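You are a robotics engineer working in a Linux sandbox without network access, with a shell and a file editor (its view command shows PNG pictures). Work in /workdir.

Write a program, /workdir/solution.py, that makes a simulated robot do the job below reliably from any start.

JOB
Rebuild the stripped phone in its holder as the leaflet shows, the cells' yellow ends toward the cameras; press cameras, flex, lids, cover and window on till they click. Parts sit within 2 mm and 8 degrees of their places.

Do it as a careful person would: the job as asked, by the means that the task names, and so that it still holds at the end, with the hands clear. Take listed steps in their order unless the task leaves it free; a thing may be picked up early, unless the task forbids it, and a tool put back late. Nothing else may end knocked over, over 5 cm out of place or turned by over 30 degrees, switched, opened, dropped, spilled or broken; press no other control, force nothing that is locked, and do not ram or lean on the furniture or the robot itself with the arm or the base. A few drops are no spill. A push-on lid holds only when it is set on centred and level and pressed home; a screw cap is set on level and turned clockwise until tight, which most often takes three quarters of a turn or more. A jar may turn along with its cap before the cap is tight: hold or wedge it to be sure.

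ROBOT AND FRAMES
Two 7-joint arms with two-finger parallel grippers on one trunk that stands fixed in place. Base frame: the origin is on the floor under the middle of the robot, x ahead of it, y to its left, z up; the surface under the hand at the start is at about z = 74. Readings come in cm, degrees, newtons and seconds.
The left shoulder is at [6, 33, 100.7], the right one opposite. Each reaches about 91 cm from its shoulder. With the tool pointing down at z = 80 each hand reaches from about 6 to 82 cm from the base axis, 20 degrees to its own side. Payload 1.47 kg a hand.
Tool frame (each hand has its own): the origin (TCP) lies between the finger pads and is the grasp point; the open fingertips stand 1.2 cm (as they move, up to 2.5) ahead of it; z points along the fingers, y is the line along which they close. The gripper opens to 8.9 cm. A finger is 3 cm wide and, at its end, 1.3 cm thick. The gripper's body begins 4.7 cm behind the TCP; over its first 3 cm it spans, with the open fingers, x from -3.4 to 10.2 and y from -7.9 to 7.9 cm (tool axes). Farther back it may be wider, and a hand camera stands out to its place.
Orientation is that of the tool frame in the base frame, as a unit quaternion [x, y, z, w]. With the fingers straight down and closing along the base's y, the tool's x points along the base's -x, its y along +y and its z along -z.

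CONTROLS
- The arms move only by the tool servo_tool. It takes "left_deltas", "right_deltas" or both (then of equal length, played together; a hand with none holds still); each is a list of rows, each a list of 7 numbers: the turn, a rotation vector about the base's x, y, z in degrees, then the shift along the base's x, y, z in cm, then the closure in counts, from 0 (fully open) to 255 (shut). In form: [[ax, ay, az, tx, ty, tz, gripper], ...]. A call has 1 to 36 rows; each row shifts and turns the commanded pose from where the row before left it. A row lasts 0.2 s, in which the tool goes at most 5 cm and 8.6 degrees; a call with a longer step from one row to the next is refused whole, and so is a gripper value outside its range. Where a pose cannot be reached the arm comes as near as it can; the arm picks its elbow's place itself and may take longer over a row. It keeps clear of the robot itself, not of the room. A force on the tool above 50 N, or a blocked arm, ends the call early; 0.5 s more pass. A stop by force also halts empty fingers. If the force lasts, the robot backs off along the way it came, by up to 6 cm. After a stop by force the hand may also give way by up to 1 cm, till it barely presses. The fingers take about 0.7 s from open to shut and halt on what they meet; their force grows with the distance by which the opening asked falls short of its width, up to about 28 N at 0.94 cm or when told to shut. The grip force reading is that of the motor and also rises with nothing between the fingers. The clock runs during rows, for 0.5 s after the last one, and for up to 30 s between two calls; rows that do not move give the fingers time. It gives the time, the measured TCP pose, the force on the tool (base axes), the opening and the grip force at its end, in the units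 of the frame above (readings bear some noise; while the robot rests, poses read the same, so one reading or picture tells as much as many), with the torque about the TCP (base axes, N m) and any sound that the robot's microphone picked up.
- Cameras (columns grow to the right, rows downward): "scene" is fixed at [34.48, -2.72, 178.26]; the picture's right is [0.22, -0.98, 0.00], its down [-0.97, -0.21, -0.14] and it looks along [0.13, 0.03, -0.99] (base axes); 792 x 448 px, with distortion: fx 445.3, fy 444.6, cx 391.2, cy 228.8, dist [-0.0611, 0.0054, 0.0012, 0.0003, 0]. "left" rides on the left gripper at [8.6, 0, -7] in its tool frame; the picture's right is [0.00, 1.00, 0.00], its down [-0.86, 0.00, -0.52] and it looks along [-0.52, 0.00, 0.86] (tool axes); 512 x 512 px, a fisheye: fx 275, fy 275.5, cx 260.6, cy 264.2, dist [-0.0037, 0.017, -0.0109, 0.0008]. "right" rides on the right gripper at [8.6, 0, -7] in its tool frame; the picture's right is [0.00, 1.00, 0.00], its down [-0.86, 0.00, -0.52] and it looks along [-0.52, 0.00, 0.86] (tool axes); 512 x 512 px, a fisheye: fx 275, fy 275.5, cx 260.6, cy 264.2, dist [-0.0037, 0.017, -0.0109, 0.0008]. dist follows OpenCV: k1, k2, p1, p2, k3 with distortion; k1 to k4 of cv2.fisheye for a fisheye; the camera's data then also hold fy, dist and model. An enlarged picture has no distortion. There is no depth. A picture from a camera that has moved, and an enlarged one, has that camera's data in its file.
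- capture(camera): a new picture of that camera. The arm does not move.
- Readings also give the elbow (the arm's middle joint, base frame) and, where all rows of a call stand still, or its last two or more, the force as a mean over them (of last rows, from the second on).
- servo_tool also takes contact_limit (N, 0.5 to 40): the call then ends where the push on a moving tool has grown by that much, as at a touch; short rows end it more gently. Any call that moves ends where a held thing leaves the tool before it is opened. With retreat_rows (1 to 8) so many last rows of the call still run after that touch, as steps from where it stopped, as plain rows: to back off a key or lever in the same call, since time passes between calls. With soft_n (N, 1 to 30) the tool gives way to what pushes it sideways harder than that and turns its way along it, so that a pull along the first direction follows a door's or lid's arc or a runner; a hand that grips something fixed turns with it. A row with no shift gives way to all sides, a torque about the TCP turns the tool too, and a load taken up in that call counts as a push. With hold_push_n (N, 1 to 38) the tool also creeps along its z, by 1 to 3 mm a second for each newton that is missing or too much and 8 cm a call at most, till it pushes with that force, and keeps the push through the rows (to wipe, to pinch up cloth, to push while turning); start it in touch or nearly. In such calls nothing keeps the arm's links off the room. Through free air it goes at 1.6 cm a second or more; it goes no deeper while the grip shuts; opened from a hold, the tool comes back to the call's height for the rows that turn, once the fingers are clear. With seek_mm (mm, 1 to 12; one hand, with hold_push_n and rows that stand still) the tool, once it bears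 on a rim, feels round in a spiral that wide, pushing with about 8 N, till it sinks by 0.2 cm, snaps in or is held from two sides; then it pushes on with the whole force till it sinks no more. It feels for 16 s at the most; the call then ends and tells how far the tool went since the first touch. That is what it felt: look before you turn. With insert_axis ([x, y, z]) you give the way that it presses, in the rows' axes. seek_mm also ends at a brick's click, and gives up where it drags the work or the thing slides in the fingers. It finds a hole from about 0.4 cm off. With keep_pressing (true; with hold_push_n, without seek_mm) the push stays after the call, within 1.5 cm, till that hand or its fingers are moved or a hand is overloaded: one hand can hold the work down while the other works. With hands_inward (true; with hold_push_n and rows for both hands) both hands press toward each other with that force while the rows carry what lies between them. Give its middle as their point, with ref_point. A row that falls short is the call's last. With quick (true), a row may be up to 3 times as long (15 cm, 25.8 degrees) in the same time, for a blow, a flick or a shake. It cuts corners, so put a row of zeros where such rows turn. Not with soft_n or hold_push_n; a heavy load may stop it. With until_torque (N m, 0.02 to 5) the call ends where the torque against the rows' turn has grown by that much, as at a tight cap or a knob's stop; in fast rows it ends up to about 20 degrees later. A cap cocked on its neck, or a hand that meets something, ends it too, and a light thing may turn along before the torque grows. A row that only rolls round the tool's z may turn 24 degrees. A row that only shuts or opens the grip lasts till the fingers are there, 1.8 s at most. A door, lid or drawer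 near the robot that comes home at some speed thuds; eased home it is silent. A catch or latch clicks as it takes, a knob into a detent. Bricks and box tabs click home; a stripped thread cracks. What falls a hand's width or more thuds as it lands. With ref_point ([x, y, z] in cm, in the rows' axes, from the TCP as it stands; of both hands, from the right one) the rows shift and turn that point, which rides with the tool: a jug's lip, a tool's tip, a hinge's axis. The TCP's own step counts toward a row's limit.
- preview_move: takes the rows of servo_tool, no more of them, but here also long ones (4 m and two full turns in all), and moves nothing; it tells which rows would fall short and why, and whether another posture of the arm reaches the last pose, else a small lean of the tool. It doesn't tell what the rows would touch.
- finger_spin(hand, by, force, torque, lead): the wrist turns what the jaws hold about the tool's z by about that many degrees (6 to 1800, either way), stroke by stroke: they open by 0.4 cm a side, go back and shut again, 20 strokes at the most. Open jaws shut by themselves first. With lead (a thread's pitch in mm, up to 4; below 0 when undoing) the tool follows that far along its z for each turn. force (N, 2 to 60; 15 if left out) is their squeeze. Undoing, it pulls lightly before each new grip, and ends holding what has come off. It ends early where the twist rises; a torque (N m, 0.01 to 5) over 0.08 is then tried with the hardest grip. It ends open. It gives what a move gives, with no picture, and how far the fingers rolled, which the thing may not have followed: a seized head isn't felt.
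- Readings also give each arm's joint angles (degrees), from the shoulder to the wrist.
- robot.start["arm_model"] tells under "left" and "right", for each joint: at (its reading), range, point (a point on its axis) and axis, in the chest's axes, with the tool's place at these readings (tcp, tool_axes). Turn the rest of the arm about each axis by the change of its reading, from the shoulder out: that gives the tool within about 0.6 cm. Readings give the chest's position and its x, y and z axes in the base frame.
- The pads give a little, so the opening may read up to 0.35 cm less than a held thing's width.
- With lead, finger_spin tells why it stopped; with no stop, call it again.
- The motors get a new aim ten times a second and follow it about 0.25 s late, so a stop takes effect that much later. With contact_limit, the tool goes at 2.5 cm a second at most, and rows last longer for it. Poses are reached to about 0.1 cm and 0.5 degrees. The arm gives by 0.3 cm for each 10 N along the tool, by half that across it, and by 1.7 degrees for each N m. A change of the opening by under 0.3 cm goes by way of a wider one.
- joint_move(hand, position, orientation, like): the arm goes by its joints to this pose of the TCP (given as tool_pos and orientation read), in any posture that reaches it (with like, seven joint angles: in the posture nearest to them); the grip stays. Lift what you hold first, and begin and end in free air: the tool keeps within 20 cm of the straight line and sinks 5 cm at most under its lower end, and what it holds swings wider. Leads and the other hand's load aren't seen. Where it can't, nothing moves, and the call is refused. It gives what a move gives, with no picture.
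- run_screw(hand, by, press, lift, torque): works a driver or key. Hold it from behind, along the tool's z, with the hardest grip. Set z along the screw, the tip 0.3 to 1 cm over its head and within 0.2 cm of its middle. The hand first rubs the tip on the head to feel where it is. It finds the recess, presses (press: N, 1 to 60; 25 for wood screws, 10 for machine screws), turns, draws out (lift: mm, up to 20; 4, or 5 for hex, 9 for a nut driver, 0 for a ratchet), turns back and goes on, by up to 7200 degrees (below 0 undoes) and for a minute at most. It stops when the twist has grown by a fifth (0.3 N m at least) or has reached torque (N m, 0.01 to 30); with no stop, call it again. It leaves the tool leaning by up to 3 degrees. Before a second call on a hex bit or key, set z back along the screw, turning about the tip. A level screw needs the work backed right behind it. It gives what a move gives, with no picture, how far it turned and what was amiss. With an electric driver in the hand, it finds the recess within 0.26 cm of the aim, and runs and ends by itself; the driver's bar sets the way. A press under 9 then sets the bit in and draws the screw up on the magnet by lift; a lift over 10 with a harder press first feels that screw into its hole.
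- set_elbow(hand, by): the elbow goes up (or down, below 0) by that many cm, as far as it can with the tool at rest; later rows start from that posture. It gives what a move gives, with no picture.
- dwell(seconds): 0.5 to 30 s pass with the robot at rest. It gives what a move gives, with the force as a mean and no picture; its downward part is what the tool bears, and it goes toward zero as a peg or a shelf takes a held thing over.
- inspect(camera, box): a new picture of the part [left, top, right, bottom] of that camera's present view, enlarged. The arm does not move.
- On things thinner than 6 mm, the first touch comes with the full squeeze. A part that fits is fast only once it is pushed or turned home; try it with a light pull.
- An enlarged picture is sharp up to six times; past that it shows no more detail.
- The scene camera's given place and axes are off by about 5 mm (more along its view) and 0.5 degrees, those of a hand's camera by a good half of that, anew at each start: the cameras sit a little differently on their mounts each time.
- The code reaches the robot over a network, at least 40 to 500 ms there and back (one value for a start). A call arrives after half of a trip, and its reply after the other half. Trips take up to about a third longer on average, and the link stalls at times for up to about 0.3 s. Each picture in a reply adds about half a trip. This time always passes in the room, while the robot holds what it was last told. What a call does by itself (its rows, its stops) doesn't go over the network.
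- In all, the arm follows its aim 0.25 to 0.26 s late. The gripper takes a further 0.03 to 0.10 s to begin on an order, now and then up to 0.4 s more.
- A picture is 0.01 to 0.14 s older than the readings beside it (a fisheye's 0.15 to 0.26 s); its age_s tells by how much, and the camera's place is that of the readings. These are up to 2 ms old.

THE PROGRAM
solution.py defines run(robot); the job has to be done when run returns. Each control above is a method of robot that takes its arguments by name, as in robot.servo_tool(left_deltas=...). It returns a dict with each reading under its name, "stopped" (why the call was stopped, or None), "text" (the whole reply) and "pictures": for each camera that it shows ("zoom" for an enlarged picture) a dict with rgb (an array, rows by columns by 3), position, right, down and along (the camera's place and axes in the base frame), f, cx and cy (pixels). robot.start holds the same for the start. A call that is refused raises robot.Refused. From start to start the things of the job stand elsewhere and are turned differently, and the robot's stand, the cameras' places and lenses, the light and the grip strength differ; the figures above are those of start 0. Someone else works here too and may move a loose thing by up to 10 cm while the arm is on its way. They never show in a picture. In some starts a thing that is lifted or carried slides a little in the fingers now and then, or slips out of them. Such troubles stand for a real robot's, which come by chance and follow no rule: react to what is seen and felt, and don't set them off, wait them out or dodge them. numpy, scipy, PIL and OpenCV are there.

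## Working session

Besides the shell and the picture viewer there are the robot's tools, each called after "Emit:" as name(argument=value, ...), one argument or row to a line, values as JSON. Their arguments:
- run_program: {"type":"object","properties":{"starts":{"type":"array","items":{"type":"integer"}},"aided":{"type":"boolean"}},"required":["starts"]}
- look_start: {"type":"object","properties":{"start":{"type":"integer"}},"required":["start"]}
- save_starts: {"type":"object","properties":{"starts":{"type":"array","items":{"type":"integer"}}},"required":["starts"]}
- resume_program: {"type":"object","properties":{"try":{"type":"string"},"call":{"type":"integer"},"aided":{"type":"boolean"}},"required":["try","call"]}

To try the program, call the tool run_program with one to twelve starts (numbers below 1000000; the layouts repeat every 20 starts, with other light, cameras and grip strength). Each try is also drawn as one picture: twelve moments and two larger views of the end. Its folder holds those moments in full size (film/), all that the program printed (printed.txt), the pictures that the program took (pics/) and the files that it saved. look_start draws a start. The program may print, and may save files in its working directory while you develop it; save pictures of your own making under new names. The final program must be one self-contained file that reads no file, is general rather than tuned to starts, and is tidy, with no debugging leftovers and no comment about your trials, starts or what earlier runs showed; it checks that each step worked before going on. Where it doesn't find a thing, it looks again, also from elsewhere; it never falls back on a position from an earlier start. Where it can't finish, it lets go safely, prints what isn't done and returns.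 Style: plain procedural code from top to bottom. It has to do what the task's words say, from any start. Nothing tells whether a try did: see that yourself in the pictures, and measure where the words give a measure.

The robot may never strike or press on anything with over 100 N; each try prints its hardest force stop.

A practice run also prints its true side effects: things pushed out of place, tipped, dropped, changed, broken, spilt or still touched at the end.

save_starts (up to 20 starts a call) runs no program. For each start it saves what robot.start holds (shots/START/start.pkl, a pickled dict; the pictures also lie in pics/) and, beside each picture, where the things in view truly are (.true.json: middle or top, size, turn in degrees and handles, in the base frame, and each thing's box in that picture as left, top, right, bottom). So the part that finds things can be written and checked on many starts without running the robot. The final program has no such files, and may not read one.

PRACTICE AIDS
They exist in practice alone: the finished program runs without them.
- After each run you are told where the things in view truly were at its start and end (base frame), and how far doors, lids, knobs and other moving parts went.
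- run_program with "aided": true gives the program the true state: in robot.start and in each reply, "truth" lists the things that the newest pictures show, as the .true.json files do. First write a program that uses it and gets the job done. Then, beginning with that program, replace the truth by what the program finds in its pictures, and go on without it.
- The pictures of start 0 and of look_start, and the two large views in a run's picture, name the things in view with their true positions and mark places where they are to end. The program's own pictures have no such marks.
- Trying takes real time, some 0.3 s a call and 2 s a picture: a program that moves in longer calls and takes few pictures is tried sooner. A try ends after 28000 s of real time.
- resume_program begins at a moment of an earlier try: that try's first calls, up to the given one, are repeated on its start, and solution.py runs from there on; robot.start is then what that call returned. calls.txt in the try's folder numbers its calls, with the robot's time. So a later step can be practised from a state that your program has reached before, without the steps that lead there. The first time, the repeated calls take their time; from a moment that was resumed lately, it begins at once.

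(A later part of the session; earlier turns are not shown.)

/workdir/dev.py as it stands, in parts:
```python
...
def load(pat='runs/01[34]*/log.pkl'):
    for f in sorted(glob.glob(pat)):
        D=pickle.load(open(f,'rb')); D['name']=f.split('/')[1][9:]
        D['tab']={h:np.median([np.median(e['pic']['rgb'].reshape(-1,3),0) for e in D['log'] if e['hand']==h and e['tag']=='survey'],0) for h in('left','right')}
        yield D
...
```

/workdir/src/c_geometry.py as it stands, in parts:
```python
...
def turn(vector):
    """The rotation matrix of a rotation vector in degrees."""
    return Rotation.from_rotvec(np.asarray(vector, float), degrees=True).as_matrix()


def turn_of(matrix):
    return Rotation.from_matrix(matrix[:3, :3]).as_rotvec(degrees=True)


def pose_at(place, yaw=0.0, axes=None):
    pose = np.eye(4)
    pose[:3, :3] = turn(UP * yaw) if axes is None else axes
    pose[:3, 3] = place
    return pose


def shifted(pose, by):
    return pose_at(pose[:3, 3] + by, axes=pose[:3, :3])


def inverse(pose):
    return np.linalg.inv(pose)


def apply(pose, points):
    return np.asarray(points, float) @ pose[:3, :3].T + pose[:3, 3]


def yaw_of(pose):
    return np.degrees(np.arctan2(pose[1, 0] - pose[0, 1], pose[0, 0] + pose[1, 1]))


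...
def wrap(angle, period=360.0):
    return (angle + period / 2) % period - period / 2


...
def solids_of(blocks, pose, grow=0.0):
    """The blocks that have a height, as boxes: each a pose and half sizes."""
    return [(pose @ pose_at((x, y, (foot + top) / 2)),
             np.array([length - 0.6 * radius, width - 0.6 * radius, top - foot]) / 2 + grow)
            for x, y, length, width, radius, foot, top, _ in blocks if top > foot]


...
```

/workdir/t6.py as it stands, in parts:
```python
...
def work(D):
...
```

View /workdir/tmp/m.png

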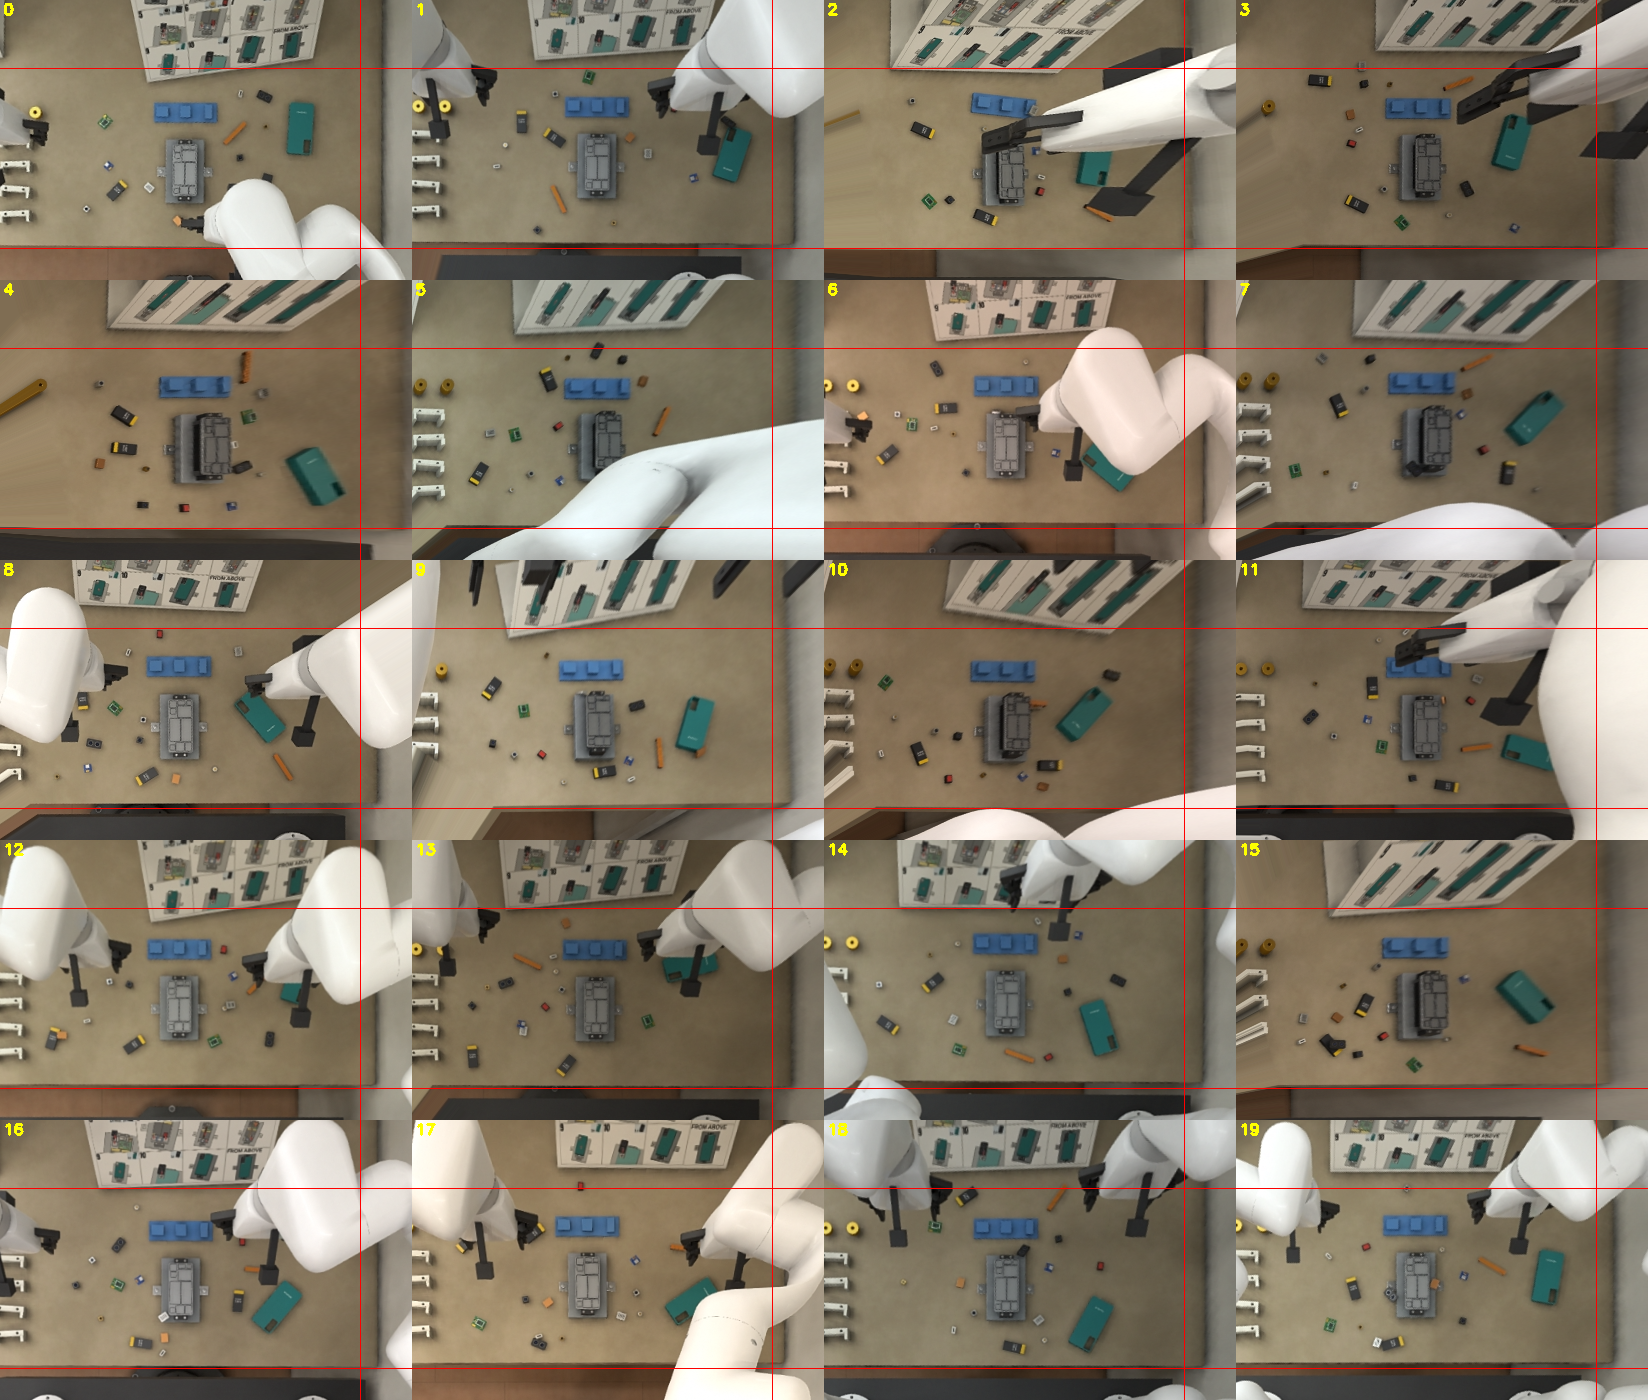

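```bash
cd /workdir && cat t6.py t7.py t2.py; cat runs/014_start30/pics/004_zoom.json; ls runs/014_start30/pics | tr '\n' ' ' | head -c 600
```

```text
exec(open('dev.py').read())
import time,sys
from multiprocessing import Pool
def work(D):
    out=[]; t0=time.time()
    H=D['H']
    for i,e in enumerate(D['log']):
        if e['tag']!='survey': continue
        v=rawview(e,D['tab'][e['hand']]); plans=list(busy_plans(v,74.5,H[:2]-[19,42],H[:2]+[27,38]))
        for n,m in MODELS.items():
            if n in('holder','rest'): continue
            tr=[t for t in e['truth'] if short(t['name'])==n]
            for ro,p in sorted([c for pl in plans for c in rough_poses(pl,n,count=2)],key=lambda c:-c[0])[:3]:
                k=max(1,m['size']/2.5)
                p,sh=fit(v,m['edges'],m['blocks'],p,[1,1,.3,2,2,20],np.array([.15,.1,.06])*k)
                top=apply(p,UP*m['height']/2)
                d=[np.hypot(*(top[:2]-t['centre'][:2])) for t in tr]
                t=tr[int(np.argmin(d))] if d and min(d)<1.2 else None
                near=min([(np.hypot(*(top[:2]-u['centre'][:2])),u['name']) for u in e['truth']]+[(4,'?')])[1]
                out.append(dict(D=D['name'],i=i,n=n,ro=ro,sh=sh,col=colour_match(v,m,p),t=t,pose=p,near=near,rel=top-H))
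    print(D['name'],round(time.time()-t0,1),end=' ')
    return out
with Pool(2) as P: R=sum(P.map(work,list(load())),[])
pickle.dump(R,open('tmp/sur.pkl','wb'))
exec(open('dev.py').read())
R=pickle.load(open('tmp/sur.pkl','rb'))
sc=lambda r:r['sh']*np.sqrt(r['col']*r['ro'])
for n in MODELS:
    if n in('holder','rest'): continue
    T=[];F=[];X=[]
    for d in sorted({r['D'] for r in R}):
        rs=[r for r in R if r['D']==d and r['n']==n]
        for c in {tuple(r['t']['centre']) for r in rs if r['t']} or [None]:
            b=max([r for r in rs if r['t'] and tuple(r['t']['centre'])==c],key=sc,default=None)
            if b is None: X.append(d+':none')
            elif b['t']['tilt']>1 or b['t']['foot_top_z'][0]>74.05: X.append('%s:t%d %.2f'%(d,b['t']['tilt'],sc(b)))
            else: T.append((round(sc(b),2),d))
        f=max([r for r in rs if not r['t']],key=sc,default=None)
        if f: F.append((round(sc(f),2),d,f['near'][:10] if f['near']!='?' else f['rel'][:2].round().tolist()))
    print(n,'| true',' '.join('%.2f(%s)'%t for t in sorted(T)[:4]),'med %.2f'%np.median([t[0] for t in T]),'| false',' '.join('%.2f(%s %s)'%t for t in sorted(F,key=lambda t:-t[0])[:3]),'|',' '.join(X))
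exec(open('dev.py').read())
import time,sys
res=[]
for D in load():
    for e in D['log']:
        n=short(e['tag'])
        if n not in MODELS or n=='holder': continue
        v=rawview(e,D['tab'][e['hand']]); m=MODELS[n]
        tr=[t for t in e['truth'] if t['name']==e['tag']]
        tr=[t for t in tr if np.hypot(*(np.array(t['centre'])-e['cmd'])[:2])<.5]
        if not tr: print('moved',D['name'],n); continue
        t=tr[0]; flat=t['tilt']<1 and t['foot_top_z'][0]<74.05
        t0=time.time()
        plan=plan_round(v,np.r_[t['centre'][:2],t['foot_top_z'][1] if flat else t['centre'][2]+.25],m['radius']+1.5)
        t1=time.time()
        c=rough_poses(plan,n,(0,) if flat else (0,18,35,50),1)
        t2=time.time()
        if not c: print('none',D['name'],n); continue
        p,sh=fit(v,m['edges'],m['blocks'],c[0][1],[1,1,.1,.4,.4,20] if flat else [1,1,.7,15,15,20],np.array([.15,.1,.06,.04,.03])*max(1,m['size']/2.5))
        t3=time.time()
        res.append(dict(D=D['name'],n=n,e=e,tab=D['tab'][e['hand']],pose=p,share=sh,col=colour_match(v,m,p),rough=c[0][0],t=t,flat=flat,times=(t1-t0,t2-t1,t3-t2)))
pickle.dump(res,open('tmp/res.pkl','wb'))
for n in MODELS:
    R=[r for r in res if r['n']==n and r['flat']]
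    if not R: continue
    dy=[wrap(yaw_of(r['pose'])-r['t']['yaw']-90,period_of(n)) for r in R]
    print('%-13s'%n,len(R),'rough',np.percentile([r['rough'] for r in R],[0,50]).round(2),'share',np.percentile([r['share'] for r in R],[0,50]).round(2),'col',np.percentile([r['col'] for r in R],[0,50]).round(2),'dyaw',np.abs(dy).max().round(1),'dxy',max(np.hypot(*(r['pose'][:2,3]-r['t']['centre'][:2])) for r in R).round(2),np.mean([r['times'] for r in R],0).round(2))
for r in res:
    if not r['flat']: print(r['D'],r['n'],'tilt',r['t']['tilt'],round(tilt_of(r['pose'])),'z',r['t']['centre'][2],apply(r['pose'],[0,0,MODELS[r['n']]['height']/2])[2].round(2),np.round([r['rough'],r['share'],r['col']],2),np.round(r['times'],2))
{"position": [52.61, -7.07, 112.98], "right": [0.0047, -1.0, -0.0011], "down": [-0.8539, -0.0046, 0.5204], "along": [-0.5204, -0.0014, -0.8539], "f": 373.6, "cx": 257.2, "cy": 449.9, "age_s": 0.237}000_left.json 000_left.png 000_right.json 000_right.png 000_scene.json 000_scene.png 004_zoom.json 004_zoom.png 006_zoom.json 006_zoom.png 009_zoom.json 009_zoom.png 011_zoom.json 011_zoom.png 013_zoom.json 013_zoom.png 016_zoom.json 016_zoom.png 018_zoom.json 018_zoom.png 020_zoom.json 020_zoom.png 023_zoom.json 023_zoom.png 026_zoom.json 026_zoom.png 027_zoom.json 027_zoom.png 030_zoom.json 030_zoom.png 032_zoom.json 032_zoom.png 035_zoom.json 035_zoom.png 040_zoom.json 040_zoom.png 042_zoom.json 042_zoom.png 045_zoom.json 045_zoom.png 047_zoom.json 047_zoom.png 050_zoom.json 050_zoom.png 05
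```

```bash
cd /workdir && for d in runs/00[3-9]* runs/01[01]*; do echo $d $(awk '{print $4}' $d/calls.txt | sort | uniq -c | tr -s ' \n' ' ') '|' $(ls $d/pics | grep png | sed 's/.*_//' | sort | uniq -c | tr -s ' \n' ' '); done; grep -h -i -m3 "contact\|touch" runs/00*/printed.txt | head -5 | cut -c1-400
```

```text
runs/003_start0 2 capture 3 inspect 2 servo_tool | 1 left.png 3 right.png 1 scene.png 3 zoom.png
runs/004_start0 4 capture 16 inspect 4 servo_tool | 1 left.png 5 right.png 1 scene.png 16 zoom.png
runs/005_start0 4 capture 15 inspect 8 servo_tool | 1 left.png 5 right.png 1 scene.png 15 zoom.png
runs/006_start0 21 capture 19 inspect 20 servo_tool | 6 left.png 16 right.png 2 scene.png 19 zoom.png
runs/007_start0 1 capture 16 dwell 2 inspect 46 servo_tool | 2 left.png 1 right.png 1 scene.png 2 zoom.png
runs/008_start0 1 dwell 33 inspect 36 servo_tool | 1 left.png 1 right.png 1 scene.png 33 zoom.png
runs/009_start0 13 capture 17 inspect 27 servo_tool | 1 left.png 14 right.png 1 scene.png 17 zoom.png
runs/010_start4 76 inspect 2 preview_move 83 servo_tool | 1 left.png 1 right.png 1 scene.png 76 zoom.png
runs/011_start4 40 inspect 39 joint_move | 1 left.png 1 right.png 1 scene.png 40 zoom.png
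   touch [ 47.91 -10.97  75.25] [-0.4, 0.4, -0.3] 8.89
   touch [ 48.03 -11.12  75.66] [-0.3, -0.5, -0.2] 7.48
   touch [ 47.99 -10.96  76.08] [0.0, 0.6, -0.2] 6.08
```

```bash
cd /workdir && cat > src/f_arm.py <<'E'
# ---------------------------------------------------------------------------------------------
# The arms
# ---------------------------------------------------------------------------------------------
# A hand's pose is its tool's, turned so that z points up and the camera sits at -x. The fingers
# close along y.

FLIP = np.diag([-1.0, 1.0, -1.0, 1.0])
CAMERA = FLIP @ pose_at((8.6, 0, -7), axes=turn((0, -31.16, 0)) @ turn((0, 0, 90)))
SHOULDER = np.array([6.0, 33.0, 100.7])
UPPER_ARM, FOREARM, WRIST_OUT, WRIST_UP = 29.77, 35.12, 7.6, 24.7
ELBOW_OFFSETS = (10.16, 22.91)      # the second and fourth joints' zeros against straight links
OPENING, FINGER_WIDTH, FINGER_THICKNESS = 8.89, 3.0, 1.3


def tip_drop(width):
    """How far the fingertips stand below the hand's origin: they swing on links."""
    return np.sqrt(5.5 ** 2 - (width / 2 - 0.9) ** 2) - 3.0


def finger_solids(pose, width):
    """Boxes round the fingers, as far as they hide things from the hand's camera."""
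    blocks = [(0, side * (width / 2 + thick / 2 + 0.03), 3.1, thick, 0, rise - tip_drop(width), 3.0, None)
              for side in (-1, 1) for thick, rise in ((0.9, 0.05), (1.4, 1.5), (3.0, 3.5))]
    return solids_of(blocks, pose)


def tool_pose(reply, name):
    axes = Rotation.from_quat(reply[name + "_orientation"]).as_matrix()
    return pose_at(reply[name + "_tool_pos"], axes=axes) @ FLIP


def new_hand(start, name):
    return dict(name=name, side=1 if name == "left" else -1, aim=tool_pose(start, name), asked=OPENING,
                lens=start["pictures"][name], mount=CAMERA, gain=np.ones(3, np.float32))


def posture(hand, pose):
    """The joint angles that bring the hand to the pose with the elbow up in the plane of the arm,
    and the elbow's y. None where the pose is out of reach."""
    side = hand["side"]
    x, y, z = apply(pose, UP * WRIST_UP) - SHOULDER * (1, side, 1)
    heading, out = np.degrees(np.arctan2(y, x)), np.hypot(x, y) - WRIST_OUT
    span = np.hypot(out, z)
    if out < 14 or span > UPPER_ARM + FOREARM - 0.8:
        return None
    lift = np.degrees(np.arctan2(out, z) - np.arccos((UPPER_ARM ** 2 + span ** 2 - FOREARM ** 2) / (2 * UPPER_ARM * span)))
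    bend = 180 - np.degrees(np.arccos((UPPER_ARM ** 2 + FOREARM ** 2 - span ** 2) / (2 * UPPER_ARM * FOREARM)))
    second, fourth = lift - ELBOW_OFFSETS[0], bend + ELBOW_OFFSETS[1]
    joints = [-side * heading, second, 0, fourth, 0, 180 - second - fourth, wrap(side * (yaw_of(pose) - heading) - 180)]
    return np.array(joints), side * SHOULDER[1] + UPPER_ARM * np.sin(np.radians(lift)) * np.sin(np.radians(heading))


def within_reach(job, hand, pose):
    """Whether the arm gets there without a wrung wrist, and without the elbow or the camera
    standing out toward the wall on the right or the leaflet behind the work."""
    solved = posture(hand, pose)
    if solved is None or abs(solved[0][6]) > 160 or solved[1] < min(-SHOULDER[1] - 3.5, pose[1, 3]):
        return False
    camera, middle = apply(pose, CAMERA[:3, 3]), job["holder"][:3, 3]
    return camera[0] < max(middle[0] + 21, pose[0, 3] + 3) and camera[1] > min(middle[1] - 40, pose[1, 3] - 3)


def move(job, hand, goal=None, width=None, step=3.0, rest=1, **options):
    """Go straight to the goal and ask the fingers for the width."""
    goal = hand["aim"] if goal is None else goal
    hand["asked"] = hand["asked"] if width is None else float(np.clip(width, 0, OPENING))
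    change = np.r_[turn_of(goal @ inverse(hand["aim"])), goal[:3, 3] - hand["aim"][:3, 3]]
    count = int(np.clip(np.ceil(max(np.linalg.norm(change[:3]) / 6, np.linalg.norm(change[3:]) / step)), 1, 36 - rest))
    closure = 255 * (1 - hand["asked"] / OPENING)
    rows = [[*(change / count).tolist(), closure]] * count + [[0.0] * 6 + [closure]] * rest
    reply = job["robot"].servo_tool(**{hand["name"] + "_deltas": rows}, **options)
    hand["aim"] = tool_pose(reply, hand["name"]) if reply["stopped"] else goal
    return reply


def swing(job, hand, goal):
    """Go to the goal by the joints."""
    reply = job["robot"].joint_move(
        hand=hand["name"], position=goal[:3, 3].tolist(), like=posture(hand, goal)[0].tolist(),
        orientation=Rotation.from_matrix((goal @ FLIP)[:3, :3]).as_quat().tolist())
    hand["aim"] = tool_pose(reply, hand["name"]) if reply["stopped"] else goal
    return reply


def at_height(pose, z):
    return shifted(pose, UP * (z - pose[2, 3]))


def travel_height(job):
    """The height of the hand at which what it holds clears the phone."""
    return job["holder"][2, 3] + 5.0


def rise(job, hand, width=None):
    if hand["aim"][2, 3] < travel_height(job) - 1.0 or width is not None:
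        return move(job, hand, at_height(hand["aim"], max(travel_height(job), hand["aim"][2, 3])), width, rest=0)


def park(job, hand):
    """Lift the hand and put it aside, out of the other's way."""
    place, yaw = ((38, 40, 105), 180) if hand["side"] > 0 else ((36, -36, 104), -90)
    if job["busy"] is hand:
        job["busy"] = None
        rise(job, hand)
        swing(job, hand, inner_pose(job, hand, at_height(hand["aim"], hand["aim"][2, 3] + 3)))
    swing(job, hand, pose_at(place, yaw))


def inner_pose(job, hand, pose):
    """The nearest pose in the open middle of the table, with the wrist turned about the same."""
    middle = job["holder"][:3, 3]
    place = np.clip(pose[:3, 3], middle + (-50, -30, 0), middle + (12, 50, 50))
    for share in (0, 0.2, 0.4, 0.6, 0.8):
        inner = pose_at(place + share * (middle - place) * (1, 1, 0), yaw_of(pose))
        there, here = posture(hand, inner), posture(hand, pose)
        if there is not None:
            roll = here[0][6] if here is not None and abs(here[0][6]) > 120 else there[0][6]
            return inner @ pose_at(NONE, hand["side"] * wrap(roll - there[0][6]))
    return pose


def travel(job, hand, goal):
    """Bring the hand through free air to the goal. Wide turns of the wrist are made over the
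    middle of the table. Gives why it stopped, if it did."""
    if job["busy"] not in (None, hand):
        park(job, job["busy"])
    job["busy"] = hand
    reply = rise(job, hand)
    if reply and reply["stopped"]:
        return reply["stopped"]
    legs, here, there = [goal], posture(hand, hand["aim"]), posture(hand, goal)
    if here is None or abs(here[0][6] - there[0][6]) > 45:
        legs = [inner_pose(job, hand, hand["aim"]), inner_pose(job, hand, goal), goal]
    for leg in legs:
        near = np.linalg.norm(leg[:3, 3] - goal[:3, 3]) < 1 or np.linalg.norm(leg[:3, 3] - hand["aim"][:3, 3]) < 1
        if leg is goal or not near:
            stopped = swing(job, hand, leg)["stopped"]
            if stopped:
                return stopped


def picture_of(job, hand, box):
    """An enlarged view from the hand's camera."""
    reply = job["robot"].inspect(camera=hand["name"], box=[int(v) for v in box])
    picture = reply["pictures"]["zoom"]
    axes = Rotation.from_matrix(np.transpose([picture[k] for k in ("right", "down", "along")])).as_matrix()
    told, read = pose_at(picture["position"], axes=axes) @ inverse(CAMERA), tool_pose(reply, hand["name"])
    pose = pose_at((told + read)[:3, 3] / 2, axes=turn(turn_of(told @ inverse(read)) / 2) @ read[:3, :3])
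    width = reply[hand["name"] + "_width"]
    return dict(rgb=picture["rgb"] * hand["gain"], pose=pose @ hand["mount"], f=picture["f"], hand=pose, width=width,
                centre=np.array([picture["cx"], picture["cy"]]), fingers=finger_solids(pose, width))


def look_at(job, hand, middle, radius):
    """An enlarged view of what lies within the radius of a point."""
    lens, size = hand["lens"], hand["lens"]["rgb"].shape[0]
    x, y, z = apply(inverse(hand["aim"] @ hand["mount"]), middle)
    off = np.hypot(x, y) + 1e-6
    pixel = np.array([lens["cx"], lens["cy"]]) + lens["f"] * np.arctan2(off, z) * np.array([x, y]) / off
    half = int(np.clip(lens["f"] * np.arctan2(radius, np.hypot(off, z)), 42, 150))
    corner = np.clip(pixel - half, 0, size - 2 * half).astype(int)
    return picture_of(job, hand, (*corner, *(corner + 2 * half)))


E
export OMP_NUM_THREADS=1; cat > t19.py <<'E'
exec(open('dev.py').read())
print(FLIP@CAMERA)
for D in load():
    e=D['log'][0]; print(D['name'],np.median(e['pic']['rgb'].reshape(-1,3),0)/D['tab']['right'],[ (np.median(e['pic']['rgb'].reshape(-1,3),0)/D['tab']['right']).mean().round(2) for e in D['log'] if e['tag']=='survey' and e['hand']=='right'])
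e=D['log'][5]; h=dict(side=-1); print(posture(h,tool_pose(e['r'],'right')),e['r']['right_joint angles'],e['r']['right_elbow'])
e=D['log'][15]; h=dict(side=1); print(posture(h,tool_pose(e['r'],'left')),e['r']['left_joint angles'],e['r']['left_elbow'])
E
python3 t19.py | sed 's/np.float64//g'
```

```text
[[ 0.    -0.856 -0.517  8.6  ]
 [ 1.     0.     0.     0.   ]
 [ 0.    -0.517  0.856 -7.   ]
 [ 0.     0.     0.     1.   ]]
20 [1.039 1.029 1.009] [(1.02), (0.91), (0.88), (1.09), (0.94), (0.9), (1.02), (1.01), (1.07)]
21 [0.931 0.929 0.94 ] [(0.94), (0.94), (1.01), (1.0), (1.01), (0.96), (1.01), (1.02)]
23 [1.094 1.102 1.135] [(0.94), (0.92), (0.91), (1.03), (1.03), (1.01), (1.0), (1.03), (0.99)]
26 [0.994 0.986 1.   ] [(0.94), (0.94), (0.92), (1.0), (1.01), (1.03), (1.06), (1.03), (1.0)]
27 [0.95  0.946 0.955] [(0.84), (0.94), (0.97), (1.0), (1.01), (1.01), (1.07), (1.05)]
29 [1.058 1.058 1.122] [(0.86), (0.96), (0.88), (0.99), (0.99), (1.01), (1.01), (1.05), (0.96), (1.18), (1.18), (1.08)]
30 [1.099 1.104 1.132] [(0.87), (0.99), (0.94), (1.02), (0.96), (1.01), (1.03), (1.07), (0.99)]
31 [1.006 1.007 1.01 ] [(0.97), (0.96), (1.0), (1.07), (0.95), (1.07), (1.0), (1.12), (1.0)]
32 [1.039 1.042 1.059] [(0.94), (0.94), (0.99), (1.08), (1.0), (1.08), (1.01), (1.19), (0.99)]
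33 [0.94  0.941 0.937] [(0.89), (0.93), (1.09), (0.99), (0.94), (1.0), (1.11), (1.0), (1.09)]
34 [1.022 1.022 1.027] [(0.89), (0.96), (0.99), (1.01), (0.95), (1.09), (1.03), (1.02)]
35 [1.    0.993 1.   ] [(0.88), (0.89), (0.92), (0.89), (1.02), (0.98), (1.09), (0.99), (1.12), (1.09), (1.11), (1.02)]
36 [1.105 1.103 1.109] [(0.92), (0.94), (0.99), (1.04), (1.01), (1.02), (1.04), (0.98)]
37 [1.145 1.152 1.191] [(0.92), (0.97), (0.95), (0.98), (1.0), (1.03), (1.07), (1.19), (1.03)]
38 [0.992 0.991 0.989] [(0.92), (0.88), (1.02), (1.0), (1.04), (1.01), (1.01), (0.99), (0.96)]
39 [1.012 1.021 1.018] [(0.97), (0.98), (1.06), (0.99), (1.06), (0.99), (1.26), (1.11), (1.0)]
(array([ 28.456, -13.28 ,   0.   , 135.518,   0.   ,  57.762, 118.294]), (-33.772052655664524)) [29.1, -13.3, -0.6, 135.7, -0.1, 57.4, 118.4] [4.81, -33.83, 130.47]
(array([ 43.411,   2.465,   0.   , 118.693,   0.   ,  58.842, 133.33 ]), (28.528401220239893)) [45.9, 2.4, -2.4, 118.8, 0.0, 58.8, 133.4] [10.65, 28.58, 129.62]
```

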